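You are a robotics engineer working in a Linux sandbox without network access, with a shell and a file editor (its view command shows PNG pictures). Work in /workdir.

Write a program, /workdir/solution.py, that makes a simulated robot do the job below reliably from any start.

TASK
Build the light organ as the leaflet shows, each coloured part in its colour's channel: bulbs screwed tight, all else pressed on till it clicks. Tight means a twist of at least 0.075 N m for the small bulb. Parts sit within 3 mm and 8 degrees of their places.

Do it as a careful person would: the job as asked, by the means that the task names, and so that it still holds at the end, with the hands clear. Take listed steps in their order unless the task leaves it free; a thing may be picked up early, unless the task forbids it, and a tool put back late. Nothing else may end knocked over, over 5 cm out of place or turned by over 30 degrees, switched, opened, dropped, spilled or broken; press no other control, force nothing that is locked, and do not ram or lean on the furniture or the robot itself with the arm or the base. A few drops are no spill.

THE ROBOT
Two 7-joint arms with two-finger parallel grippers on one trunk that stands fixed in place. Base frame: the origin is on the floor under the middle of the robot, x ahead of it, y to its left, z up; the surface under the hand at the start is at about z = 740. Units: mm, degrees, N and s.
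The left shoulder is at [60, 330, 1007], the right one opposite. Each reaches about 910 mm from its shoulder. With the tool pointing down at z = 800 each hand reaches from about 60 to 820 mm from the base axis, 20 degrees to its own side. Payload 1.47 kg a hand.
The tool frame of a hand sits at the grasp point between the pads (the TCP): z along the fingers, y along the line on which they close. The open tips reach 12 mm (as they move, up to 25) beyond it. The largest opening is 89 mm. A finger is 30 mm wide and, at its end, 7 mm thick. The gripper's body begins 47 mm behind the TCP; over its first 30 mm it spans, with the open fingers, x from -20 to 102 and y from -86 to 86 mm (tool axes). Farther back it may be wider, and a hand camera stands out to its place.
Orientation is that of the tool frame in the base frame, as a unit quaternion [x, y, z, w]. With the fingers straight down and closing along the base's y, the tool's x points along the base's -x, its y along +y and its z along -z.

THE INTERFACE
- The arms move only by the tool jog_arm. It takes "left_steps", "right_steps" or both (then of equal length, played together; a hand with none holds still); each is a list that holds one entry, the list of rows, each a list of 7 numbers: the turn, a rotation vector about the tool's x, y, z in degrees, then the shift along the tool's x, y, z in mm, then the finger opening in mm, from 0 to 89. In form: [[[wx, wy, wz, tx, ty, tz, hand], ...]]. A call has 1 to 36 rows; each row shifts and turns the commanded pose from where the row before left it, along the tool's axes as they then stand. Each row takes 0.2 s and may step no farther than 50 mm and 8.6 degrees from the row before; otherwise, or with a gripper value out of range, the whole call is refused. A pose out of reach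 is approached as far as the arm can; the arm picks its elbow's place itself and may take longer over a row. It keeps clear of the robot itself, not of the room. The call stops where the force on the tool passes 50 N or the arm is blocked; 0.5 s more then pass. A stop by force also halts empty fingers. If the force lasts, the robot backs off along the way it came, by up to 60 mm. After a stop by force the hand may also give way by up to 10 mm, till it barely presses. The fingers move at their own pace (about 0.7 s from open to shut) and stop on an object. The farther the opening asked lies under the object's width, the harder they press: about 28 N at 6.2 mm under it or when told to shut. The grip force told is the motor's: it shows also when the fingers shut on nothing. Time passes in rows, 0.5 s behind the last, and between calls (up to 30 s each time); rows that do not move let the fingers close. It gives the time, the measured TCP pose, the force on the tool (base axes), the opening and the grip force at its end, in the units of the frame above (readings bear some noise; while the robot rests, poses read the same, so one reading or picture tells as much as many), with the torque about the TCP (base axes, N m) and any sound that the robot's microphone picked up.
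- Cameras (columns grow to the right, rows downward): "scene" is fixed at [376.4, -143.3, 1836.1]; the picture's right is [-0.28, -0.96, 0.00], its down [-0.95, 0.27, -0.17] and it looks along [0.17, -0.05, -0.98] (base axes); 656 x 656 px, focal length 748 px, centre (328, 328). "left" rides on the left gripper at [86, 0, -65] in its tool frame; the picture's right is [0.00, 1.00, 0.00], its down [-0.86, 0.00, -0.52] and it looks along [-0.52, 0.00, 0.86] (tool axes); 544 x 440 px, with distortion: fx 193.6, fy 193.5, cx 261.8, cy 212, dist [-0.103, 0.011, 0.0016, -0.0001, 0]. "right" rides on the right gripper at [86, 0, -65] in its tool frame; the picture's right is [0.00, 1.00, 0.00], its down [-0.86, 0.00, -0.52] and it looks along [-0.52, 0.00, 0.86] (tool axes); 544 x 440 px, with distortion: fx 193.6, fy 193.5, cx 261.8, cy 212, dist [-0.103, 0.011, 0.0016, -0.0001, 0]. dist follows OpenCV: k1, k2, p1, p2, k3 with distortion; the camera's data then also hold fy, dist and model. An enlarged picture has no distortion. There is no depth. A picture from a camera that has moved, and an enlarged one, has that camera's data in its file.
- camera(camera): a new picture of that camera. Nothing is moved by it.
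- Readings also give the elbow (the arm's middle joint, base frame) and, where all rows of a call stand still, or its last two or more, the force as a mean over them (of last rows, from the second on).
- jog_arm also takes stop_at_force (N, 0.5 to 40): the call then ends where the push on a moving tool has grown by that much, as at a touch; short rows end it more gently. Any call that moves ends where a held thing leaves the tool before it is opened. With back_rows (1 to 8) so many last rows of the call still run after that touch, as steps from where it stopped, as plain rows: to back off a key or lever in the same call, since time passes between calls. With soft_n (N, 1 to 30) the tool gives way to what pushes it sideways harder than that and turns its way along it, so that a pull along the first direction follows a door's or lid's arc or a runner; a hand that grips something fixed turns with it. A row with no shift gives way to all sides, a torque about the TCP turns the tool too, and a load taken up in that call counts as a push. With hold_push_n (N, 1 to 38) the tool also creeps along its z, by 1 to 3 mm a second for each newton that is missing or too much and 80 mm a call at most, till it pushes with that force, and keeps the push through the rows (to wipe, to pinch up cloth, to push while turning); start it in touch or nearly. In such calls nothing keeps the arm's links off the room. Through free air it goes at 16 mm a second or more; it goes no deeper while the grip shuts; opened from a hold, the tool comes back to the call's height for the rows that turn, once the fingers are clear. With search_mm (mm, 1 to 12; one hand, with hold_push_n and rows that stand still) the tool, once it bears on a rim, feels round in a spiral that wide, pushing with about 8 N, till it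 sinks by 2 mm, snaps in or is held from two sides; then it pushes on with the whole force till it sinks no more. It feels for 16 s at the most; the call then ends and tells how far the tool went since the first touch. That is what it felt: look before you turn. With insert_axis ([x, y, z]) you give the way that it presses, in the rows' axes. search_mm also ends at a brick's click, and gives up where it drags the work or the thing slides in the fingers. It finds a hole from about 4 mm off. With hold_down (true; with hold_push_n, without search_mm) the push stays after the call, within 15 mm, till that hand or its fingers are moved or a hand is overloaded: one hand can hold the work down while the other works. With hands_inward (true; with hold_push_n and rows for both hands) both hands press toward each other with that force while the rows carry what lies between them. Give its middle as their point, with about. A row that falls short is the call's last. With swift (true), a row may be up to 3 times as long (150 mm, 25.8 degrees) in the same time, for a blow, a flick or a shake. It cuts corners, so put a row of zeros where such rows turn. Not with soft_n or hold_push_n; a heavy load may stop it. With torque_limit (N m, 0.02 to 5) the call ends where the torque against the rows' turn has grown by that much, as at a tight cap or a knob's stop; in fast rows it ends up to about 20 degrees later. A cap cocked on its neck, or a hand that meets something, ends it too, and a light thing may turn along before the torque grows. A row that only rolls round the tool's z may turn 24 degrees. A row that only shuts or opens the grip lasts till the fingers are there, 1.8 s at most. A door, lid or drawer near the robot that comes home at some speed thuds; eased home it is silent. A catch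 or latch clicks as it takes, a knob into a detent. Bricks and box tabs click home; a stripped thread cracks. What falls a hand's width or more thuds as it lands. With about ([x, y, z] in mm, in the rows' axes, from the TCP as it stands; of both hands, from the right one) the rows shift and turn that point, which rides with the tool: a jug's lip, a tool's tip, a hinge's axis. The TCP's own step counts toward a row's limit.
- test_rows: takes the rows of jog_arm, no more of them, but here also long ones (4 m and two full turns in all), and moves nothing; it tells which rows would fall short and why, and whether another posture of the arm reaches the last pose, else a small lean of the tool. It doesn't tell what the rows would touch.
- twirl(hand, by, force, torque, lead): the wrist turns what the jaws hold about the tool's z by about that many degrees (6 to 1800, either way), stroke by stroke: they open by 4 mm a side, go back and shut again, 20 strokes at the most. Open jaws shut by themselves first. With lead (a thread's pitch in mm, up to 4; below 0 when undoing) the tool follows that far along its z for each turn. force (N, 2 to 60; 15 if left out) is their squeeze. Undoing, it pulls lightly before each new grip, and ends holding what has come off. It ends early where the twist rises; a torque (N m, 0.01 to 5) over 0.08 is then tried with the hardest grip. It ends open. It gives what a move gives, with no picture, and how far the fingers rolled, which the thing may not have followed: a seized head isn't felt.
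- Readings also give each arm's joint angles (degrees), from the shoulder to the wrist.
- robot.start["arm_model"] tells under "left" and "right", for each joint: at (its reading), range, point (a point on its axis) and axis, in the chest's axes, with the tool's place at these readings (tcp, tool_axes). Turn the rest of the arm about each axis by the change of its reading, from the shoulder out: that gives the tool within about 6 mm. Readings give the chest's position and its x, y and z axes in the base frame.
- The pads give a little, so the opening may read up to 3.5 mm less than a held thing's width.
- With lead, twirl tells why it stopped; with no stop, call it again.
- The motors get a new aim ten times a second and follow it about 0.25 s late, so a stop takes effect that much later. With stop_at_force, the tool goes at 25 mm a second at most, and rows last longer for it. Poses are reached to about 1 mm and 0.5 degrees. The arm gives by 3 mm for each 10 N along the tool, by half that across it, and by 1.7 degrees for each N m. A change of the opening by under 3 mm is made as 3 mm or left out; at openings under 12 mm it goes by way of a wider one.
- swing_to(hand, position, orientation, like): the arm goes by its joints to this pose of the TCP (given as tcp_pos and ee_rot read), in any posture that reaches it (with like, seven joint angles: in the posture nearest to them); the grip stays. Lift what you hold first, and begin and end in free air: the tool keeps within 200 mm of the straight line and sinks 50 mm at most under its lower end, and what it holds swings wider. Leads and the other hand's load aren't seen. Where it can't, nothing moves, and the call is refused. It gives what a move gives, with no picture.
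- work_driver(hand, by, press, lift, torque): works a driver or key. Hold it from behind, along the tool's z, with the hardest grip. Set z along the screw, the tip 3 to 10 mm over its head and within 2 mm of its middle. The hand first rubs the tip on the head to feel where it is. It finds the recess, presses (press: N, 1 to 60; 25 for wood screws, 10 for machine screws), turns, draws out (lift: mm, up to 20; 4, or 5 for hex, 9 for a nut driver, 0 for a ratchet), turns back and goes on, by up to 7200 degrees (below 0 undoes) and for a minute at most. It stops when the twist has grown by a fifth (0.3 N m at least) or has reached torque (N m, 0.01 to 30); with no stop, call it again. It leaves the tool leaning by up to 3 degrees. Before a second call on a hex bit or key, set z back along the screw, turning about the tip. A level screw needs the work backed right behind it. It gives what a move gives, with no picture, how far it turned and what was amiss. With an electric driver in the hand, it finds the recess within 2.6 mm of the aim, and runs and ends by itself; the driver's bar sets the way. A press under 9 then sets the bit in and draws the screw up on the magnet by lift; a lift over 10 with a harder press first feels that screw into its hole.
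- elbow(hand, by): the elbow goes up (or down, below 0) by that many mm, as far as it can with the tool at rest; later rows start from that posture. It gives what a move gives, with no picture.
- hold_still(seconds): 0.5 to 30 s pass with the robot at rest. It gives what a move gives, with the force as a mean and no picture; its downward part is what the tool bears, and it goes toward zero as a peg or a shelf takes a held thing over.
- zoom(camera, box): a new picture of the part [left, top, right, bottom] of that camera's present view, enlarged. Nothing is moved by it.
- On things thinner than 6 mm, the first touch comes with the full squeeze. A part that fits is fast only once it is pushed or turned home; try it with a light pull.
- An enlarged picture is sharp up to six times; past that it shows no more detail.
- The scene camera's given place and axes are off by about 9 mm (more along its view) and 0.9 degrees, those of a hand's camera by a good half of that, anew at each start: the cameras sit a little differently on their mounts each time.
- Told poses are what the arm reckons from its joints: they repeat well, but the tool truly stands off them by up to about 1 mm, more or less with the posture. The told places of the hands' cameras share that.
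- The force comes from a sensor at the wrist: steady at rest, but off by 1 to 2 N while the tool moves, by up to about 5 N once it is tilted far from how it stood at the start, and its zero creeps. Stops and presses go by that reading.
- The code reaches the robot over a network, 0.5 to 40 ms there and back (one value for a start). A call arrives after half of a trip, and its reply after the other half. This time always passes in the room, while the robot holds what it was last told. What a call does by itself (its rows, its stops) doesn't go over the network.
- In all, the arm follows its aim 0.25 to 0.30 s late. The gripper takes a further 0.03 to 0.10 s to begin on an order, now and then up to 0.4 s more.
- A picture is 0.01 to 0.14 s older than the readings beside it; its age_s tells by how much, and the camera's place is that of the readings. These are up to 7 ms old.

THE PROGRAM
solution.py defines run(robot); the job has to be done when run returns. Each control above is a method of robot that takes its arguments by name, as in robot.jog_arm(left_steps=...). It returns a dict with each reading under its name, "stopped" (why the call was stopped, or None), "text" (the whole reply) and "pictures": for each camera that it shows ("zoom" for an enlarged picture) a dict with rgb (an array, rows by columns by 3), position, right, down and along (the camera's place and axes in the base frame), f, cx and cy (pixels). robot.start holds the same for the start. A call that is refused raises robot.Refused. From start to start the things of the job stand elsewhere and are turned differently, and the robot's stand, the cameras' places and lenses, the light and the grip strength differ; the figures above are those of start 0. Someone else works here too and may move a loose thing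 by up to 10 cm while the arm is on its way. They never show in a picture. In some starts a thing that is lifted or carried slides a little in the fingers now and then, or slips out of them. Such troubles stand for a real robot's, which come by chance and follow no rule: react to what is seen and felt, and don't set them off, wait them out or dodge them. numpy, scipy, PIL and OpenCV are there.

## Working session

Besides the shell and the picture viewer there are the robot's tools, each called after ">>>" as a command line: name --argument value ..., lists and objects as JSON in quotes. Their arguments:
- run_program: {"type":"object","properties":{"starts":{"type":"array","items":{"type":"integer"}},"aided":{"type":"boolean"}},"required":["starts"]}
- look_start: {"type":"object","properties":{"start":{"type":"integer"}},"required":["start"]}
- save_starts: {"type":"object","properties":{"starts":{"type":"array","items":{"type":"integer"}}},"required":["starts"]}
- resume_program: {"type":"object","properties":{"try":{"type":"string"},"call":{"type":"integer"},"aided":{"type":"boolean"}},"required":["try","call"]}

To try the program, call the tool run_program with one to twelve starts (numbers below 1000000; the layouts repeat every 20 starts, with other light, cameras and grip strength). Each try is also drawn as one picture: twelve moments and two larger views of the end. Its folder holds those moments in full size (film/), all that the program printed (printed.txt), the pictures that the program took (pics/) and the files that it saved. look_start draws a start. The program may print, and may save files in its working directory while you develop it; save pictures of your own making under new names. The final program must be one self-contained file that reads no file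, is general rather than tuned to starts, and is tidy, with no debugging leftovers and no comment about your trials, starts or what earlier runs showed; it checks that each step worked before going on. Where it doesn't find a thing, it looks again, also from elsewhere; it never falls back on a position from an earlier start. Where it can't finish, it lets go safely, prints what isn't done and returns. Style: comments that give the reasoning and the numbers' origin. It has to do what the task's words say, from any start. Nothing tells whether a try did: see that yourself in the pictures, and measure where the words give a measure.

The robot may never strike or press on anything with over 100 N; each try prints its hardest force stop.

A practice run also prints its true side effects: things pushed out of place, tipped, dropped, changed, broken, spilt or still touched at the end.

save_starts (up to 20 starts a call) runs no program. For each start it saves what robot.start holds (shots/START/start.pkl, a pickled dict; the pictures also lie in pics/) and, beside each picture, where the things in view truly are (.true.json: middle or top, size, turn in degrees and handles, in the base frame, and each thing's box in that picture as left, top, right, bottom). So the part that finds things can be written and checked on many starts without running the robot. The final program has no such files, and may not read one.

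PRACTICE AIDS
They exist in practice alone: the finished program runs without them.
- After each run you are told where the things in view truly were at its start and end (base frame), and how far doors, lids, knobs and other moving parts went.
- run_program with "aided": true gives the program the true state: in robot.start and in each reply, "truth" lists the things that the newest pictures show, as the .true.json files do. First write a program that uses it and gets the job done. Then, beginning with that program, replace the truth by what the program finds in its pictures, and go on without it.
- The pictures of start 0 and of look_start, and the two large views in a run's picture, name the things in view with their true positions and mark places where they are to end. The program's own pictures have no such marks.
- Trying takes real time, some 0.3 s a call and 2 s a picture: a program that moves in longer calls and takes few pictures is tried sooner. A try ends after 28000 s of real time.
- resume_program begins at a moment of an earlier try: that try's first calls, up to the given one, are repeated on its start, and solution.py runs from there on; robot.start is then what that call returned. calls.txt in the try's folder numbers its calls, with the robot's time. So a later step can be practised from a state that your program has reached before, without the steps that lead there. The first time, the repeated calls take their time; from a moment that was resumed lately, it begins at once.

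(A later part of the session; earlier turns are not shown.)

```bash
cd /workdir && cat src/90_job*
```

```text
# --------------------------------------------------------------------------
# Fitting the parts
# --------------------------------------------------------------------------

class Seat:
    """Where a kind of part goes, in the frame of the middle channel. The heights
    are those of the part's middle, felt with the arm: at home, in the seat's
    mouth before the click, and on the rim when it has missed by a little."""

    def __init__(self, x, y, home, mouth, rim):
        self.x, self.y, self.home, self.mouth, self.rim = x, y, home, mouth, rim


# In the order of the leaflet's steps.
SEATS = {FUSE: Seat(0, -24, 11.0, 15.8, 18.4), RELAY: Seat(-16, -56, 10.2, 11.8, 17.5),
         CAP: Seat(19, -54, 17.7, 19.3, 27.5), BULB: Seat(0, 48, 29.5, 36.3, 46.5),
         CARD: Seat(0, 5, 24.1, 30.0, 35.0), DOME: Seat(0, 48, 33.6, 34.2, 38.4)}

HELD_PUSH = 20.0  # parts begin to slide in the fingers at 25 N
FULL_PUSH = 48.0  # push fits take up to 45 N, and a move stops at 50 N
TIGHT = 0.1  # N m; a third more than the task asks, for what the wrist feels besides
TRIES = 8  # for each part
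THREAD = 2.7  # a bulb sinks by this much in a turn


class Job(Hands):
    def __init__(self, robot):
        super().__init__(robot)
        self.misses = []  # for each part so far: what its aim hangs on, and by how much it was off
        self.done = []  # pairs of a kind and a channel
        self.before = []  # earlier views of the base, each with the base's pose and how many parts were on it
        # The last two arise where a picture holds nothing that can be fitted.
        self.troubles = (Setback, robot.Refused, ValueError, cv2.error)

    def seat(self, kind, channel):
        seat = SEATS[kind]
        return self.board @ pose([seat.x + (channel - 1) * PITCH, seat.y, seat.home])

    def aim_terms(self, tool):
        """The aim is off by a millimetre or two: partly along the tool's x, from
        the gauging of the load, and partly along the bench, from the arm's sag."""
        return np.column_stack([tool[:2, 0] * (self.right.load.kind is not FUSE), np.eye(2)])

    def note_miss(self, channel):
        """The seat has drawn the load into place, which shows the error of the aim."""
        right = self.right
        miss = apply(right.pose, right.load.centre) - self.seat(right.load.kind, channel)[:3, 3]
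        self.misses.append(np.column_stack([self.aim_terms(right.pose), np.clip(miss[:2], -3, 3)]))

    def tool_at(self, channel, height):
        """The right hand's pose with its load's middle at that height over the seat."""
        right, load = self.right, self.right.load
        place = at_height(self.seat(load.kind, channel), self.board[2, 3] + height)
        turns = np.array([0.0, 180.0])
        if load.kind in (BULB, DOME):  # round; the fingers go between the neighbours
            turns += heading(self.board[:3, 0]) - heading((place @ inv(load.pose))[:3, 1])
        tool = min((place @ pose(turn=rot(turn * EZ)) @ inv(load.pose) for turn in turns),
                   key=lambda tool: abs(right.roll(tool)))
        rows = np.vstack([np.eye(3, 4) * 0.7] + self.misses)  # the first three keep the estimate modest
        error = np.linalg.lstsq(rows[:, :3], rows[:, 3], rcond=None)[0]
        return shifted(tool, np.r_[self.aim_terms(tool) @ error, 0])

    def load_height(self):
        return apply(self.right.pose, self.right.load.centre)[2] - self.board[2, 3]

    def approach(self, channel):
        """Brings the load to just over its seat, looking at the base on the way."""
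        right, kind = self.right, self.right.load.kind
        self.make_way(right)
        self.travel(right, self.tool_at(channel, SEATS[kind].rim + 60))
        if not self.look_at_board(self.seat(kind, channel)[:3, 3]):
            self.travel(right, self.tool_at(1, 180))
            self.find_board()
        if right.miss(self.tool_at(channel, SEATS[kind].rim + 60)) > 5:
            self.travel(right, self.tool_at(channel, SEATS[kind].rim + 60))
        if right.feel(self.tool_at(channel, SEATS[kind].rim + 15), 5):
            raise Setback("it met something over its seat")
        right.move(right.told)
        self.look_at_board(self.seat(kind, channel)[:3, 3])

    def touch_down(self, channel, aside=0.0):
        """Lowers the load onto its seat and presses lightly. Tells whether it is in the mouth."""
        right, seat = self.right, SEATS[self.right.load.kind]
        right.move(shifted(self.tool_at(channel, seat.rim + 4 + 4 * (right.load.kind is BULB)), aside), within=0.7)
        right.tare()
        where(self, 'over', channel)  #D
        right.feel(at_height(right.told, self.tool_at(channel, seat.mouth - 2.5)[2, 3]), 3, 2)
        right.push(7, self.tool_at(channel, seat.home)[2, 3])
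        where(self, 'light', channel)  #D
        return self.in_mouth()

    def pressed_end(self):
        """How far from the load's middle, along the base, the push on it acts."""
        right = self.right
        return (right.pressure_point(self.board[2, 3] + 12) - apply(right.pose, right.load.centre)) @ self.board[:3, 0]

    def in_mouth(self):
        seat = SEATS[self.right.load.kind]
        limit = min((seat.mouth + seat.rim) / 2, seat.mouth + 3)
        if self.right.load.kind is FUSE:  # the two heights lie close; on an end plate, that end bears the push
            limit += 0.5 if abs(self.pressed_end()) < 8 else -0.5
        return self.right.clicked or self.load_height() < limit

    def enter(self, channel):
        """Sets the load into the mouth of its seat; tells whether it went in."""
        right = self.right
        right.clicked = False
        if self.touch_down(channel):
            return True
        if right.load.kind is not FUSE:
            right.ease()
            right.jog([right.told] * 3, hold_push_n=10, search_mm=3.5)
            right.jog([right.told] * 3)
            where(self, 'search', channel)  #D
            return self.in_mouth()
        # The clips lead a fuse in sideways, but it can land on an end plate. The
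        # push then acts at that end, and it is set down again towards the other.
        along, aside = self.board[:3, 0], 0.0
        for _ in range(6):
            log('   end', self.pressed_end())  #D
            aside -= 0.7 * np.sign(self.pressed_end())
            right.ease()
            right.retreat(4 * EZ)
            if self.touch_down(channel, aside * along):
                return True
        return False

    def insert(self, channel):
        """Gets the load into its seat's mouth. If it has slid in the fingers on
        the way there, or does not go in, it is measured anew."""
        right = self.right
        fuse = right.load.kind is FUSE  # held by its ends, it is hidden from the left camera
        for _ in range(1 if fuse else 3):
            before = right.load if fuse else self.gauge()
            self.approach(channel)
            now = self.look_at_load(right, right)
            # Pale parts are hard to make out against the base; a slide of theirs shows at the touch.
            if min(now.score, before.score) < 0.6 or np.linalg.norm(now.centre - before.centre) < 2.5:
                if self.enter(channel):
                    return
                right.ease()
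                right.retreat(40 * EZ)
            log('  AGAIN')  #D
        raise Setback("it does not go into its seat")

    def let_go(self, channel):
        """Opens the fingers round the load in its seat. Gives the grip that held it."""
        right = self.right
        right.ease()
        where(self, f'held {right.clicked}', channel)  #D
        self.note_miss(channel)
        grip, right.load = Grip(right.pose, right.gap, 4), None
        right.fingers(grip.opening)
        return grip

    def press(self, part, force):
        """Presses on the part's top with the shut fingertips. Tells how far it then is from home."""
        right = self.right
        yaw = yaw_and_lean(right.told[:3, :3])[0]
        top = pose(np.r_[part.centre[:2], part.points[:, 2].max() + tip_reach(0)], tool_turn(yaw))
        right.fingers(0)
        right.move(shifted(top, 16 * EZ))
        right.tare()
        right.feel(shifted(top, -4 * EZ), 2, 2)
        before = right.pose[2, 3] - top[2, 3]  #D
        got = 0  #D
        if force and not right.clicked:
            got = right.push(force, top[2, 3] - 3)
            if not right.clicked and got > force - 3:
                right.bear(force + 8)
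        height = right.pose[2, 3] - top[2, 3]
        log('   press', before, '->', height, 'at', got, right.clicked)  #D
        right.ease()
        right.retreat(40 * EZ)
        return height

    def screw_in(self, part):
        """Turns the bulb that stands in its socket till it is tight. Tells whether it is."""
        right, tight = self.right, False
        for _ in range(4):
            reply = right.twirl(by=1800, force=20, torque=TIGHT, lead=THREAD)
            log('   twirl', reply.get("fingers rolled"), reply["stopped"], reply.get("heard"))  #D
            tight = "twist" in str(reply["stopped"])
            if tight:
                break
        right.retreat(45 * EZ)
        return abs(self.press(part, 0)) < 3 and tight

    def press_home(self, part):
        """Tells whether the part has clicked and stands at its proper height."""
        self.right.retreat(45 * EZ)
        return abs(self.press(part, FULL_PUSH)) < 3 and self.right.clicked

    def take_back(self, load, grip):
        """Takes a part that is not surely home by its top again and pulls lightly.
        If it is fast, it is left there; else it comes out in the fingers."""
        right = self.right
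        right.move(shifted(grip.tool, 30 * EZ), opening=grip.opening + 4)
        if right.feel(grip.tool, 4):
            right.retreat(EZ)
        if load.kind is BULB:
            right.twirl(by=-1500, force=30, lead=-THREAD)
        right.tare()
        right.fingers(0)
        if not grip.holds(right.gap):
            raise Setback("it has fallen out of its seat")
        right.load = load
        for _ in range(5):  # the weakest push fit holds 5 N; the arm gives 1 mm for 3 N
            right.jog([shifted(right.told, 0.7 * EZ)] * 3)
            log('   pull', right.force - right.free_force)  #D
            if (right.force - right.free_force)[2] < -2.5:
                right.ease()
                right.load = None
                right.fingers(grip.opening)
                right.retreat(45 * EZ)
                return
        right.retreat(45 * EZ)
        raise Setback("it did not go home")

    def view_base(self, tool):
        """The right camera's view from that pose, with the base's pose in it and the share of its outlines seen."""
        self.make_way(self.right)
        self.travel(self.right, tool)
        view = self.cameras[self.right].look_ahead()
        return view, *fit_board(view, self.board, solids=self.fitted_solids())

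    def memorise_base(self):
        """Views the base from 300 mm, from above and from over either end, so that
        what falls on it later can be told from what was there. Seen from the ends,
        its rows of parts do not hide each other."""
        right, across = self.right, self.board[:3, 1]

        def tool(yaw, lean):
            turn = rot(lean * across) @ tool_turn(yaw, 14)
            return pose(self.board[:3, 3] + 300 * rot(lean * across) @ EZ - turn @ CAMERA_AT, turn)

        yaw = min(heading(across), heading(-across), key=lambda yaw: abs(right.roll(tool(yaw, 0))))
        leans = [lean for lean in range(-48, 49, 12) if self.reachable(right, tool(yaw, lean), right.gap, 0)]
        views = [self.view_base(tool(yaw, lean)) for lean in sorted(sorted(leans, key=abs)[:5])[::2]]
        log('  memo', leans, *[share for _, _, share in views])  #D
        views = [(view, board, len(self.fitted)) for view, board, share in views if share > 0.45]
        if len(views) > 1:
            self.before = views

    def search_base(self, kind, colour, channel):
        """Looks for a part that has fallen on the base and adds it to the loose ones.
        All that is as it was, or has been fitted since, is blanked in the pictures."""
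        views = []
        for before, board_before, count in self.before:
            tool = self.board @ inv(board_before) @ before.tool
            if self.reachable(self.right, tool, self.right.gap, 0):
                view, board, _ = self.view_base(tool)
                dump(self, kind, colour, channel, view, board, before, board_before, count)  #D
                keep = changed(view, board, before, board_before)
                for points in self.fitted_solids(board)[count:]:
                    keep &= ~view.cover(points, 1.5)
                view.blank(~(keep & view.cover(apply(board, box_corners((*BOARD_SIZE, 90), 23 * EZ)), 25)))
                views.append(view)
        if len(views) < 2:
            return
        part = find_lodged(views, Grid(self.board[:2, 3] - 150, self.board[:2, 3] + 150, 1.0), kind, colour)
        mouth = at_height(self.seat(kind, channel), self.board[2, 3] + SEATS[kind].mouth)
        seated = fit_part(views, Part(kind, colour, mouth), (3, 2, 1.5), SEATED)
        log('  base', part and (round(part.score, 2), round(part.support)), part and apply(inv(mouth), part.centre), 'seated', seated.score, seated.support, apply(inv(mouth), seated.centre))  #D
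        if part and self.in_seat(seated, channel) and seated.support > 0.6 * part.support:
            part, seated.lodged, seated.top_known = seated, True, True
        note(self, "base", views[1:2], part or Part(kind, colour, self.board), 50 if part else 130)  #D
        if part and part.score > 0.3 and apply(inv(self.board), part.centre)[2] > 0 and not any(
                other.kind is kind and np.linalg.norm(apply(self.board, other.centre) - part.centre) < 6 for other in self.fitted):
            self.loose = [other for other in self.loose if not overlap(part, other)] + [part]

    def in_seat(self, part, channel):
        """Whether the part stands in the mouth of that seat, not on its rim."""
        seat, off = SEATS[part.kind], inv(self.seat(part.kind, channel)) @ part.pose
        return np.linalg.norm(off[:2, 3]) < 2.5 and off[2, 2] > 0.98 \
            and -3 < off[2, 3] < (seat.mouth + seat.rim) / 2 - seat.home

    def reach_round(self, part, channel):
        """Brings the open fingers round a part that has fallen straight into its seat.
        Gives the load and the grip, as if they had just let go of it."""
        right, kind, heights = self.right, part.kind, self.heights(part)

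        def best_grip():
            part.pose = at_height(self.seat(kind, channel), part.centre[2])
            return min(top_grips(part), key=lambda g: clash(g.tool, g.opening, heights) + abs(right.roll(g.tool)) / 10)

        self.travel(right, shifted(best_grip().tool, HOVER * EZ), best_grip().opening)
        self.look_at_board(part.centre)
        grip = best_grip()
        self.travel(right, shifted(grip.tool, HOVER * EZ), grip.opening)
        if right.feel(grip.tool, 4):
            if right.miss(grip.tool) > 3:
                raise Setback("the fingers met something on their way down")
            right.retreat(EZ)
        right.clicked = False
        self.loose.remove(part)
        return part.at(inv(right.pose) @ part.pose), grip

    def fit(self, kind, channel, again):
        """Takes a part of that kind and fits it in the channel."""
        right, colour = self.right, None if (kind, None) in KIT else COLOURS[channel]
        self.straighten()
        due = 1 if colour else len(self.missing([kind]))
        if self.before and (again or sum(self.trust(part) > 0.6 for part in self.seen(kind, colour)) < due):
            self.search_base(kind, colour, channel)
        else:
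            self.memorise_base()
        part = self.candidate(kind, colour)
        self.doubts.append(part.centre.copy())  # stays on the list if anything goes wrong
        if self.in_seat(part, channel) and self.failures(part) != 2:
            log('  IN SEAT')  #D
            load, grip = self.reach_round(part, channel)
        else:
            self.take(self.clear_round(part) if self.failures(part) in (3, 5, 7) else part)
            self.doubts.pop()
            self.insert(channel)
            if kind not in (FUSE, BULB):
                right.push(HELD_PUSH, self.tool_at(channel, SEATS[kind].home - 2)[2, 3])
            load, grip = right.load, self.let_go(channel)
        part = load.at(self.seat(kind, channel))
        if not (self.screw_in(part) if kind is BULB else self.press_home(part)):
            log('  NOT HOME')  #D
            self.take_back(load, grip)
        note(self, "done", [self.cameras[right].look(part.centre, kind.radius + 15)], part)  #D
        self.fitted.append(part.at(inv(self.board) @ part.pose))
        self.done.append((kind, channel))
        self.failed.clear()

    def clear_hands(self):
        """Draws both hands back from whatever they touch, and lays down what they hold."""
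        for arm in self.arms:
            load, arm.load, arm.told = arm.load, None, arm.pose
            arm.jog([arm.told] * 4)  # fingers that have lost their load go on closing
            if arm.gap > 3:
                arm.load = load
        for arm in self.arms[::-1]:
            if arm.load is None:
                arm.fingers(max(arm.opening, arm.gap + 8))
            arm.retreat(-50 * arm.told[:3, 2])
        for arm in self.arms:
            if arm.load is not None:
                self.lay_down(arm)
            if arm.told[2, 3] < WAITING[arm.name][2, 3]:
                self.travel(arm, WAITING[arm.name])

    def recover(self):
        """After a setback: hands clear and empty, and a fresh look at the bench."""
        for _ in range(4):
            try:
                self.clear_hands()
                self.survey()
                return
            except self.troubles as why:
                print(f"While clearing the hands: {why}")
                log(traceback.format_exc() * (not isinstance(why, Setback)))  #D
        raise Setback("the hands do not get clear")

    def missing(self, kinds):
        return [seat for seat in product(kinds, range(3)) if seat not in self.done]

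    def build(self):
        """Works through the leaflet. A step is begun only when the one before is complete."""
        for _ in range(3):
            try:
                if self.fixed is None:
                    self.calibrate()
            except self.troubles as why:
                print(f"While looking for the base: {why}")
                log(traceback.format_exc() * (not isinstance(why, Setback)))  #D
        if self.fixed is None:
            raise Setback("the base was not found")
        for kind in SEATS:
            for channel, attempt in product(range(3), range(TRIES)):
                if (kind, channel) not in self.done:
                    checkpoint(self, f'{kind.name} {channel}')  #D
                    try:
                        self.fit(kind, channel, attempt > 0)
                    except self.troubles as why:
                        print(f"The {kind.name} of the {COLOURS[channel]} channel: {why}")
                        log('  SETBACK', traceback.format_exc() * (not isinstance(why, Setback)))  #D
                        self.recover()
            if self.missing([kind]):
                raise Setback(f"not every {kind.name} could be fitted")

    def finish(self):
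        """Leaves the hands empty and clear. A load that finds no free place is
        lowered till it touches, and let go there."""
        for arm in self.arms:
            if arm.load is not None:
                arm.told = arm.pose
                arm.feel(at_height(arm.told, TABLE), 4)
                arm.fingers(arm.gap + 12)
                arm.retreat(-60 * arm.told[:3, 2])
        self.park()


def run(robot):
    job = Job(robot)
    for step in (job.build, job.finish):
        try:
            step()
        except job.troubles as why:
            print(f"Stopped: {why}")
    missing = [f"the {kind.name} of the {COLOURS[channel]} channel" for kind, channel in job.missing(SEATS)]
    print("Not done: " + ", ".join(missing) if missing else "The light organ is built.")
```

>>> run_program --starts '[20,21,23,24,26,27]' --aided true

```text
start 20: the program ran to its end; ended at 7640 s after 4815 calls; force stops 1, the hardest at 50 N; side effects: lo card1 is still touched; picture: runs/032_start20/film.png
truly, at the start (base frame, mm): light organ base middle [400.0, -249.0, 761.0], turned -162.0 degrees; red filter card middle [398.0, -439.0, 745.0], turned -60.0 degrees; cartridge fuse middle [765.0, -236.0, 745.0], turned 71.0 degrees; lamp relay middle [461.0, -52.0, 748.0], turned 87.0 degrees; red fader cap middle [791.0, -313.0, 747.0], turned -89.0 degrees; small bulb middle [690.0, -128.0, 753.0], turned -99.0 degrees; red lamp dome middle [617.0, -291.0, 765.0], turned -44.0 degrees; yellow filter card middle [704.0, -197.0, 745.0], turned 173.0 degrees; cartridge fuse middle [533.0, 45.0, 745.0], turned -134.0 degrees; lamp relay middle [768.0, 53.0, 748.0], turned 80.0 degrees; yellow fader cap middle [476.0, -493.0, 747.0], turned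 161.0 degrees; small bulb middle [741.0, -34.0, 753.0], turned -108.0 degrees; yellow lamp dome middle [761.0, -404.0, 765.0], turned -56.0 degrees; blue filter card middle [704.0, -272.0, 745.0], turned 36.0 degrees; cartridge fuse middle [595.0, 6.0, 745.0], turned -84.0 degrees; lamp relay middle [385.0, 81.0, 748.0], turned -157.0 degrees
truly, at the end (base frame, mm): light organ base middle [395.0, -245.0, 768.0], turned -159.0 degrees; red filter card middle [361.0, -36.0, 745.0], turned 0.0 degrees; cartridge fuse middle [320.0, -251.0, 782.0], turned 21.0 degrees; lamp relay middle [457.0, -163.0, 784.0], turned 21.0 degrees; red fader cap middle [426.0, -178.0, 792.0], turned -159.0 degrees; small bulb middle [329.0, -81.0, 753.0], turned 172.0 degrees; red lamp dome middle [617.0, -291.0, 765.0], turned -44.0 degrees; yellow filter card middle [359.0, 83.0, 865.0], turned 0.0 degrees; cartridge fuse middle [387.0, -224.0, 782.0], turned -159.0 degrees; lamp relay middle [390.0, -189.0, 784.0], turned 21.0 degrees; yellow fader cap middle [359.0, -204.0, 792.0], turned -160.0 degrees; small bulb middle [741.0, -34.0, 753.0], turned -108.0 degrees; yellow lamp dome middle [761.0, -404.0, 765.0], turned -56.0 degrees; blue filter card middle [704.0, -272.0, 745.0], turned 36.0 degrees; cartridge fuse middle [595.0, 6.0, 745.0], turned -84.0 degrees; lamp relay middle [389.0, -170.0, 748.0], turned -20.0 degrees

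start 21: the program ran to its end; ended at 5767 s after 3536 calls; force stops 4, the hardest at 52 N; side effects: none; picture: runs/032_start21/film.png
truly, at the start (base frame, mm): light organ base middle [583.0, -336.0, 761.0], turned -92.0 degrees; red filter card middle [667.0, -504.0, 745.0], turned -4.0 degrees; cartridge fuse middle [466.0, 14.0, 745.0], turned 40.0 degrees; lamp relay middle [570.0, -26.0, 748.0], turned -95.0 degrees; red fader cap middle [783.0, -489.0, 747.0], turned -158.0 degrees; small bulb middle [766.0, -370.0, 753.0], turned -67.0 degrees; red lamp dome middle [720.0, -255.0, 765.0], turned 177.0 degrees; yellow filter card middle [645.0, -728.0, 745.0], turned 167.0 degrees; cartridge fuse middle [599.0, -81.0, 745.0], turned 82.0 degrees; lamp relay middle [457.0, -228.0, 748.0], turned -140.0 degrees; yellow fader cap middle [491.0, -600.0, 747.0], turned 177.0 degrees; small bulb middle [510.0, -50.0, 753.0], turned 102.0 degrees; yellow lamp dome middle [758.0, -613.0, 765.0], turned 152.0 degrees; blue filter card middle [441.0, -486.0, 745.0], turned -8.0 degrees; cartridge fuse middle [397.0, -383.0, 745.0], turned 85.0 degrees; lamp relay middle [701.0, -361.0, 748.0], turned -78.0 degrees
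truly, at the end (base frame, mm): light organ base middle [579.0, -340.0, 761.0], turned -93.0 degrees; red filter card middle [587.0, -269.0, 786.0], turned 88.0 degrees; cartridge fuse middle [551.0, -411.0, 773.0], turned 87.0 degrees; lamp relay middle [520.0, -393.0, 772.0], turned 87.0 degrees; red fader cap middle [527.0, -285.0, 780.0], turned -93.0 degrees; small bulb middle [630.0, -271.0, 791.0], turned -91.0 degrees; red lamp dome middle [630.0, -271.0, 796.0], turned 120.0 degrees; yellow filter card middle [583.0, -340.0, 786.0], turned 87.0 degrees; cartridge fuse middle [558.0, -267.0, 773.0], turned 87.0 degrees; lamp relay middle [527.0, -249.0, 772.0], turned 87.0 degrees; yellow fader cap middle [524.0, -356.0, 780.0], turned 87.0 degrees; small bulb middle [627.0, -343.0, 798.0], turned 89.0 degrees; yellow lamp dome middle [420.0, -21.0, 773.0], turned 82.0 degrees; blue filter card middle [580.0, -412.0, 786.0], turned -93.0 degrees; cartridge fuse middle [555.0, -339.0, 773.0], turned 87.0 degrees; lamp relay middle [523.0, -321.0, 772.0], turned 87.0 degrees

start 23: the program ran to its end; ended at 4888 s after 2934 calls; force stops 1, the hardest at 52 N; side effects: none; picture: runs/032_start23/film.png
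truly, at the start (base frame, mm): light organ base middle [578.0, -240.0, 761.0], turned -90.0 degrees; red filter card middle [740.0, -299.0, 745.0], turned -118.0 degrees; cartridge fuse middle [709.0, -229.0, 745.0], turned 139.0 degrees; lamp relay middle [487.0, 91.0, 748.0], turned -28.0 degrees; red fader cap middle [870.0, -506.0, 747.0], turned 43.0 degrees; small bulb middle [392.0, -190.0, 753.0], turned -114.0 degrees; red lamp dome middle [703.0, -423.0, 765.0], turned -101.0 degrees; yellow filter card middle [682.0, -510.0, 745.0], turned 109.0 degrees; cartridge fuse middle [567.0, 57.0, 745.0], turned 10.0 degrees; lamp relay middle [341.0, -143.0, 748.0], turned 67.0 degrees; yellow fader cap middle [774.0, -484.0, 747.0], turned -34.0 degrees; small bulb middle [424.0, -104.0, 753.0], turned 33.0 degrees; yellow lamp dome middle [582.0, -588.0, 765.0], turned 67.0 degrees; blue filter card middle [453.0, -440.0, 745.0], turned 124.0 degrees; cartridge fuse middle [453.0, -303.0, 745.0], turned -89.0 degrees; lamp relay middle [519.0, 2.0, 748.0], turned 90.0 degrees
truly, at the end (base frame, mm): light organ base middle [577.0, -239.0, 761.0], turned -91.0 degrees; red filter card middle [583.0, -167.0, 786.0], turned 89.0 degrees; cartridge fuse middle [552.0, -311.0, 773.0], turned 89.0 degrees; lamp relay middle [521.0, -222.0, 772.0], turned 89.0 degrees; red fader cap middle [524.0, -186.0, 780.0], turned 89.0 degrees; small bulb middle [625.0, -240.0, 791.0], turned -87.0 degrees; red lamp dome middle [626.0, -168.0, 796.0], turned 80.0 degrees; yellow filter card middle [582.0, -239.0, 786.0], turned 89.0 degrees; cartridge fuse middle [553.0, -239.0, 773.0], turned -91.0 degrees; lamp relay middle [522.0, -150.0, 772.0], turned 89.0 degrees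; yellow fader cap middle [523.0, -258.0, 780.0], turned 88.0 degrees; small bulb middle [626.0, -168.0, 792.0], turned -81.0 degrees; yellow lamp dome middle [625.0, -240.0, 796.0], turned 101.0 degrees; blue filter card middle [581.0, -311.0, 787.0], turned 89.0 degrees; cartridge fuse middle [541.0, -160.0, 767.0], turned -90.0 degrees; lamp relay middle [520.0, -294.0, 772.0], turned -91.0 degrees

start 24: the program ran to its end; ended at 6244 s after 3759 calls; force stops 1, the hardest at 50 N; side effects: lo bulb1 on the floor; picture: runs/032_start24/film.png
truly, at the start (base frame, mm): light organ base middle [470.0, -212.0, 761.0], turned 179.0 degrees; red filter card middle [758.0, -185.0, 745.0], turned -114.0 degrees; cartridge fuse middle [470.0, -376.0, 745.0], turned 162.0 degrees; lamp relay middle [835.0, 38.0, 748.0], turned 144.0 degrees; red fader cap middle [423.0, -339.0, 747.0], turned -99.0 degrees; small bulb middle [778.0, -254.0, 753.0], turned -39.0 degrees; red lamp dome middle [727.0, -388.0, 765.0], turned 170.0 degrees; yellow filter card middle [564.0, -398.0, 748.0], turned -118.0 degrees; cartridge fuse middle [718.0, -99.0, 745.0], turned 162.0 degrees; lamp relay middle [500.0, 65.0, 748.0], turned -94.0 degrees; yellow fader cap middle [474.0, -575.0, 747.0], turned -21.0 degrees; small bulb middle [646.0, -127.0, 753.0], turned -135.0 degrees; yellow lamp dome middle [717.0, -613.0, 765.0], turned -172.0 degrees; blue filter card middle [366.0, -471.0, 745.0], turned -152.0 degrees; cartridge fuse middle [632.0, -349.0, 745.0], turned -123.0 degrees; lamp relay middle [630.0, -298.0, 748.0], turned -3.0 degrees
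truly, at the end (base frame, mm): light organ base middle [469.0, -212.0, 761.0], turned 179.0 degrees; red filter card middle [541.0, -219.0, 787.0], turned -1.0 degrees; cartridge fuse middle [470.0, -188.0, 773.0], turned 179.0 degrees; lamp relay middle [414.0, -155.0, 772.0], turned -1.0 degrees; red fader cap middle [523.0, -159.0, 780.0], turned 179.0 degrees; red lamp dome middle [540.0, -262.0, 796.0], turned 168.0 degrees; yellow filter card middle [469.0, -217.0, 786.0], turned -1.0 degrees; cartridge fuse middle [541.0, -190.0, 773.0], turned 179.0 degrees; lamp relay middle [486.0, -156.0, 772.0], turned -2.0 degrees; yellow fader cap middle [451.0, -158.0, 780.0], turned -1.0 degrees; small bulb middle [524.0, -70.0, 13.0], turned 105.0 degrees; yellow lamp dome middle [468.0, -260.0, 796.0], turned -137.0 degrees; blue filter card middle [397.0, -216.0, 786.0], turned -2.0 degrees; cartridge fuse middle [398.0, -186.0, 773.0], turned -1.0 degrees; lamp relay middle [558.0, -158.0, 772.0], turned -2.0 degrees; blue fader cap middle [379.0, -156.0, 780.0], turned -4.0 degrees

start 26: the program ran to its end; ended at 4026 s after 2323 calls; force stops 0; side effects: none; picture: runs/032_start26/film.png
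truly, at the start (base frame, mm): light organ base middle [576.0, -251.0, 761.0], turned 0.0 degrees; red filter card middle [608.0, -527.0, 745.0], turned 157.0 degrees; cartridge fuse middle [527.0, -135.0, 745.0], turned 0.0 degrees; lamp relay middle [443.0, 79.0, 748.0], turned 166.0 degrees; red fader cap middle [787.0, -511.0, 747.0], turned 44.0 degrees; small bulb middle [358.0, -198.0, 753.0], turned 85.0 degrees; red lamp dome middle [504.0, -564.0, 765.0], turned 94.0 degrees; yellow filter card middle [767.0, -377.0, 745.0], turned 19.0 degrees; cartridge fuse middle [505.0, 93.0, 745.0], turned 96.0 degrees; lamp relay middle [420.0, -57.0, 748.0], turned -168.0 degrees; yellow fader cap middle [406.0, -484.0, 747.0], turned 136.0 degrees; small bulb middle [584.0, 3.0, 753.0], turned 84.0 degrees; yellow lamp dome middle [707.0, -539.0, 765.0], turned -135.0 degrees; blue filter card middle [332.0, -375.0, 745.0], turned -69.0 degrees; cartridge fuse middle [439.0, 28.0, 745.0], turned -36.0 degrees; lamp relay middle [703.0, 21.0, 748.0], turned -103.0 degrees
truly, at the end (base frame, mm): light organ base middle [577.0, -252.0, 761.0], turned -1.0 degrees; red filter card middle [505.0, -246.0, 786.0], turned -1.0 degrees; cartridge fuse middle [505.0, -275.0, 773.0], turned -1.0 degrees; lamp relay middle [632.0, -308.0, 772.0], turned -1.0 degrees; red fader cap middle [523.0, -305.0, 780.0], turned 2.0 degrees; small bulb middle [649.0, -204.0, 792.0], turned 8.0 degrees; red lamp dome middle [505.0, -203.0, 796.0], turned -169.0 degrees; yellow filter card middle [577.0, -247.0, 786.0], turned -1.0 degrees; cartridge fuse middle [648.0, -276.0, 773.0], turned 179.0 degrees; lamp relay middle [488.0, -307.0, 772.0], turned -1.0 degrees; yellow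 fader cap middle [595.0, -306.0, 780.0], turned -179.0 degrees; small bulb middle [505.0, -203.0, 792.0], turned 10.0 degrees; yellow lamp dome middle [577.0, -204.0, 796.0], turned 172.0 degrees; blue filter card middle [649.0, -247.0, 786.0], turned 0.0 degrees; cartridge fuse middle [576.0, -276.0, 773.0], turned -1.0 degrees; lamp relay middle [560.0, -307.0, 772.0], turned -1.0 degrees

start 27: the program ran to its end; ended at 6249 s after 3693 calls; force stops 3, the hardest at 50 N; side effects: none; picture: runs/032_start27/film.png
truly, at the start (base frame, mm): light organ base middle [628.0, -214.0, 761.0], turned -174.0 degrees; red filter card middle [356.0, -439.0, 745.0], turned -67.0 degrees; cartridge fuse middle [400.0, -109.0, 745.0], turned 104.0 degrees; lamp relay middle [391.0, -37.0, 748.0], turned 73.0 degrees; red fader cap middle [662.0, -452.0, 747.0], turned -77.0 degrees; small bulb middle [772.0, -58.0, 753.0], turned -48.0 degrees; red lamp dome middle [666.0, -387.0, 773.0], turned -87.0 degrees; yellow filter card middle [463.0, -212.0, 745.0], turned 72.0 degrees; cartridge fuse middle [524.0, 31.0, 745.0], turned 46.0 degrees; lamp relay middle [591.0, -16.0, 748.0], turned 19.0 degrees; yellow fader cap middle [455.0, -432.0, 747.0], turned -81.0 degrees; small bulb middle [750.0, 6.0, 753.0], turned -38.0 degrees; yellow lamp dome middle [740.0, -511.0, 765.0], turned 107.0 degrees; blue filter card middle [417.0, -293.0, 745.0], turned -38.0 degrees; cartridge fuse middle [775.0, 84.0, 745.0], turned -162.0 degrees; lamp relay middle [460.0, -133.0, 748.0], turned -149.0 degrees
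truly, at the end (base frame, mm): light organ base middle [618.0, -221.0, 761.0], turned -171.0 degrees; red filter card middle [689.0, -214.0, 786.0], turned -170.0 degrees; cartridge fuse middle [543.0, -209.0, 774.0], turned -171.0 degrees; lamp relay middle [554.0, -175.0, 772.0], turned 10.0 degrees; red fader cap middle [661.0, -159.0, 780.0], turned 10.0 degrees; small bulb middle [697.0, -256.0, 792.0], turned -124.0 degrees; red lamp dome middle [697.0, -256.0, 796.0], turned -2.0 degrees; yellow filter card middle [619.0, -226.0, 786.0], turned 10.0 degrees; cartridge fuse middle [685.0, -185.0, 773.0], turned 9.0 degrees; lamp relay middle [696.0, -151.0, 772.0], turned 9.0 degrees; yellow fader cap middle [590.0, -171.0, 780.0], turned 177.0 degrees; small bulb middle [555.0, -280.0, 792.0], turned -71.0 degrees; yellow lamp dome middle [626.0, -268.0, 796.0], turned -73.0 degrees; blue filter card middle [547.0, -237.0, 787.0], turned 9.0 degrees; cartridge fuse middle [614.0, -197.0, 773.0], turned -171.0 degrees; lamp relay middle [610.0, -180.0, 776.0], turned 30.0 degrees
```

```bash
cd /workdir; for s in 20 21; do echo "== $s"; grep -E "^The |While|Stopped|AGAIN|NOT HOME|Traceback|Error|MISSING|IN SEAT|  base " runs/032_start$s/log.txt | cut -c1-170; done
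```

```text
== 20
The fuse 0: INJECTED seat 15 @91
  base (np.float64(0.55), 109) [-1.2 1.1 4.2] seated 0.49 80.74 [-1.6 1.1 2.9] @155
The fuse 0: the fingers closed to 14.1 mm instead of 10 @159
  base (np.float64(0.55), 109) [-1.2 0.4 3.4] seated 0.53 99.19 [-1.7 0.4 3.3] @224
The fuse 0: the fingers closed to 14.1 mm instead of 10 @229
  base (np.float64(0.56), 112) [-0.8 1.3 3.0] seated 0.52 93.91 [-1.0 1.3 2.9] @295
The fuse 0: the fingers closed to 42.9 mm instead of 39 @302
  base (np.float64(0.53), 102) [-1.0 1.6 7.2] seated 0.5 82.71 [-1.3 1.3 2.7] @365
The fuse 0: the fingers closed to 0.0 mm instead of 10 @372
  base (np.float64(0.52), 95) [-73.8 0.6 2.9] seated 0 -167 [0.0 0.0 0.0] @438
The fuse 1: the fingers closed to 14.1 mm instead of 10 @445
  base (np.float64(0.53), 96) [-72.9 1.2 4.1] seated 0 -167 [0.0 0.0 0.0] @510
The fuse 1: INJECTED seat 35 @588
  base (np.float64(0.55), 107) [-1.8 -0.0 3.8] seated 0.47 66.7 [-2.2 -0.1 2.0] @653
The fuse 1: the fingers closed to 14.1 mm instead of 10 @657
  base (np.float64(0.52), 89) [-1.4 0.5 4.5] seated 0.43 48.06 [-1.5 0.4 2.0] @722
The fuse 1: the fingers closed to 42.3 mm instead of 39 @728
  base (np.float64(0.52), 90) [-1.7 0.4 4.0] seated 0.45 56.44 [-2.1 0.3 1.5] @792
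The fuse 2: it has slipped out of the fingers @913
  base None None seated 0.01 -167.93 [-0.1 1.5 -0.9] @978
The relay 0: INJECTED base 0 @1083
  base (np.float64(0.54), 86) [116.1 80.8 -1.1] seated 0 -136.5 [0.0 0.0 0.0] @1146
The relay 1: INJECTED seat 5 @1302
  base None None seated 0 -127 [0.0 0.0 0.0] @1367
  base None None seated 0 -130 [0.0 0.0 0.0] @1417
The relay 2: it is nowhere to be seen @1467
  base None None seated 0 -130.5 [0.0 0.0 0.0] @1531
The relay 2: it is nowhere to be seen @1582
  base None None seated 0 -130 [0.0 0.0 0.0] @1644
The relay 2: it is out of reach @1695
  base None None seated 0 -130 [-0.0 0.0 0.0] @1759
The relay 2: it is nowhere to be seen @1808
  base None None seated 0 -130 [0.0 0.0 0.0] @1872
The relay 2: it is nowhere to be seen @1923
The fader cap 1: INJECTED seat 60 @2072
  base (np.float64(0.54), 71) [0.5 0.2 -0.5] seated 0.51 61.77 [0.4 0.2 -0.4] @2137
  IN SEAT @2137
  NOT HOME @2221
The fader cap 2: it did not go home @2230
  base (np.float64(0.32), -4) [3.2 -13.7 -5.2] seated 0.2 -52.43 [7.2 -0.8 -13.0] @2301
The fader cap 2: the base is not where it was @2323
  base (np.float64(0.31), -9) [8.7 -13.9 -12.8] seated 0.21 -45.36 [7.6 -4.2 -13.2] @2391
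The fader cap 2: the fingers have caught something that is fast @2398
  base (np.float64(0.38), 17) [7.6 -14.1 -11.5] seated 0.21 -48.56 [6.5 -1.1 -12.3] @2463
The fader cap 2: the base is not where it was @2482
  base (np.float64(0.32), -5) [7.3 -13.5 -11.2] seated 0.22 -43.55 [6.3 -2.8 -12.1] @2551
The fader cap 2: the base is not where it was @2573
The bulb 0: the base is not where it was @2678
  base (np.float64(0.19), -57) [53.9 -85.9 -5.7] seated 0.08 -131.99 [0.1 0.1 8.6] @2750
The bulb 0: the base is not where it was @2766
  base None None seated 0.08 -129.35 [-1.1 1.0 4.7] @2835
The bulb 0: the base is not where it was @2851
  base None None seated 0.07 -126.33 [0.1 -0.2 8.2] @2920
The bulb 0: the base is not where it was @2936
  base None None seated 0.09 -125.28 [-0.0 0.2 8.5] @3008
The bulb 0: the base is not where it was @3027
The bulb 1: INJECTED base 0 @3112
  base (np.float64(0.5), 102) [-25.6 65.4 -47.6] seated 0.09 -121.01 [-1.1 0.6 6.6] @3174
The bulb 1: the base is not where it was @3215
  base (np.float64(0.2), -60) [-14.1 -74.4 15.7] seated 0.09 -121.23 [-0.5 1.1 6.7] @3286
The bulb 1: the base is not where it was @3302
  base (np.float64(0.2), -59) [-3.9 -95.1 2.6] seated 0.1 -117.74 [-0.8 0.6 6.4] @3372
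The bulb 1: the base is not where it was @3388
  base (np.float64(0.22), -53) [-16.8 -78.6 3.0] seated 0.1 -116.33 [0.1 0.8 7.2] @3455
The bulb 1: the base is not where it was @3471
The bulb 2: INJECTED seat 35 @3556
  base (np.float64(0.61), 142) [-5.2 5.0 3.2] seated 0.14 -99.76 [-2.3 -0.8 -0.2] @3621
The bulb 2: the base is not where it was @3722
  base (np.float64(0.21), -55) [-76.2 -94.7 4.6] seated 0.14 -96.97 [1.1 -1.2 0.9] @3793
The bulb 2: the base is not where it was @3809
  base (np.float64(0.19), -55) [-84.2 -79.3 1.1] seated 0.14 -99.31 [0.9 -1.3 1.5] @3880
The bulb 2: the base is not where it was @3896
  base (np.float64(0.22), -52) [-88.9 -78.4 2.4] seated 0.13 -102.88 [0.8 -1.5 -0.2] @3965
The bulb 2: the base is not where it was @3981
The filter card 0: the base is not where it was @4090
  base (np.float64(0.19), -106) [-6.2 -74.0 -25.0] seated 0.02 -217.38 [-1.0 0.0 -2.3] @4162
The filter card 0: the base is not where it was @4188
  base (np.float64(0.23), -92) [-21.8 -61.8 -21.3] seated 0.02 -216.48 [-1.2 -0.9 -2.8] @4255
The filter card 0: the base is not where it was @4281
  base (np.float64(0.19), -97) [-10.9 -76.3 -33.0] seated 0.02 -212.84 [-1.3 0.5 -2.7] @4351
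The filter card 0: the base is not where it was @4377
  base (np.float64(0.18), -107) [-6.1 -77.7 -21.4] seated 0.03 -210.4 [-1.1 -1.2 -3.1] @4447
The filter card 0: the base is not where it was @4471
The filter card 1: the base is not where it was @4580
  base (np.float64(0.22), -69) [13.2 -79.1 -37.2] seated 0 -208.67 [0.0 0.4 0.4] @4649
The filter card 1: the base is not where it was @4674
  base (np.float64(0.24), -58) [1.2 -68.0 1.7] seated 0 -207.98 [0.0 -0.3 -0.0] @4744
The filter card 1: the right arm fell short by 11 mm: None @4761
While clearing the hands: the right arm fell short by 16 mm: None
While clearing the hands: the right arm fell short by 16 mm: None
While clearing the hands: the right arm fell short by 16 mm: None
While clearing the hands: the right arm fell short by 16 mm: None
Traceback (most recent call last):
Traceback (most recent call last):
== 21
The fuse 0: INJECTED seat 15 @92
  base (np.float64(0.52), 90) [2.2 -2.4 1.4] seated 0.43 51.97 [2.0 -2.3 2.3] @156
The fuse 1: INJECTED seat 15 @273
  base (np.float64(0.48), 69) [1.1 -0.1 2.0] seated 0.42 42.71 [-0.4 -0.0 4.1] @338
The fuse 1: the fingers closed to 42.1 mm instead of 39 @342
  base (np.float64(0.48), 69) [4.3 -4.0 2.8] seated 0.4 33.6 [0.1 -4.2 -0.3] @405
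The relay 0: INJECTED seat 5 @592
  base (np.float64(0.54), 89) [-1.0 12.7 -0.1] seated 0.02 -131.04 [1.5 -0.5 6.7] @657
The relay 1: INJECTED seat 60 @808
  base (np.float64(0.52), 71) [3.5 7.1 3.2] seated 0.26 -28.29 [3.7 3.4 2.3] @873
The relay 2: INJECTED base 0 @1037
  base (np.float64(0.45), 46) [-17.4 11.7 -1.4] seated 0.02 -120.08 [-1.9 -0.2 -4.4] @1099
The bulb 0: INJECTED seat 15 @1446
  base (np.float64(0.47), 66) [0.3 2.1 2.2] seated 0.41 43.34 [1.9 -0.0 2.0] @1511
  IN SEAT @1511
The bulb 1: INJECTED seat 15 @1554
  base (np.float64(0.49), 75) [2.9 -2.5 2.0] seated 0.49 75.08 [2.8 -2.6 1.9] @1617
The bulb 1: the fingers have caught something that is fast @1622
  base (np.float64(0.46), 60) [0.5 -0.0 2.4] seated 0.43 48.78 [0.4 -0.0 2.4] @1687
The bulb 1: the fingers have caught something that is fast @1692
  base (np.float64(0.47), 68) [0.9 0.3 1.8] seated 0.46 61 [0.7 0.3 1.9] @1757
The bulb 1: it met something over its seat @1790
  base (np.float64(0.48), 71) [2.2 -3.2 1.9] seated 0.48 67.79 [2.2 -3.1 1.8] @1858
The bulb 1: it met something over its seat @1872
The bulb 2: it has slipped out of the fingers @1958
  base (np.float64(0.57), 116) [1.9 1.5 1.6] seated 0.56 113.11 [1.7 1.5 1.6] @2023
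  IN SEAT @2023
The filter card 0: INJECTED seat 35 @2088
  base (np.float64(0.6), 182) [2.6 -2.6 0.2] seated 0.6 184.32 [2.5 -2.6 0.2] @2151
The filter card 2: the fingers closed to 0.0 mm instead of 44 @2353
  base (np.float64(0.24), -56) [5.1 -134.9 -57.0] seated 0 -217.5 [0.0 -0.0 0.0] @2418
The dome 0: INJECTED base 0 @2525
  base None None seated 0 -404.5 [-0.0 0.0 0.0] @2587
The dome 1: the hands met in the hand-over @2677
  base None None seated 0 -384.5 [0.0 0.0 0.0] @2749
  NOT HOME @2814
The dome 1: it did not go home @2823
  base None None seated 0 -385 [0.0 0.0 0.0] @2893
  NOT HOME @2954
The dome 1: it did not go home @2963
  base None None seated 0 -386 [0.0 0.0 0.0] @3030
  NOT HOME @3085
The dome 1: it did not go home @3094
  base None None seated 0 -385.5 [-0.0 0.0 0.0] @3164
  NOT HOME @3227
The dome 1: it did not go home @3236
The dome 2: INJECTED seat 15 @3350
  base (np.float64(0.5), 199) [0.8 -2.9 -0.4] seated 0.5 195.81 [0.8 -2.9 -0.4] @3413
MISSING [('bulb', 1), ('dome', 1)]
```

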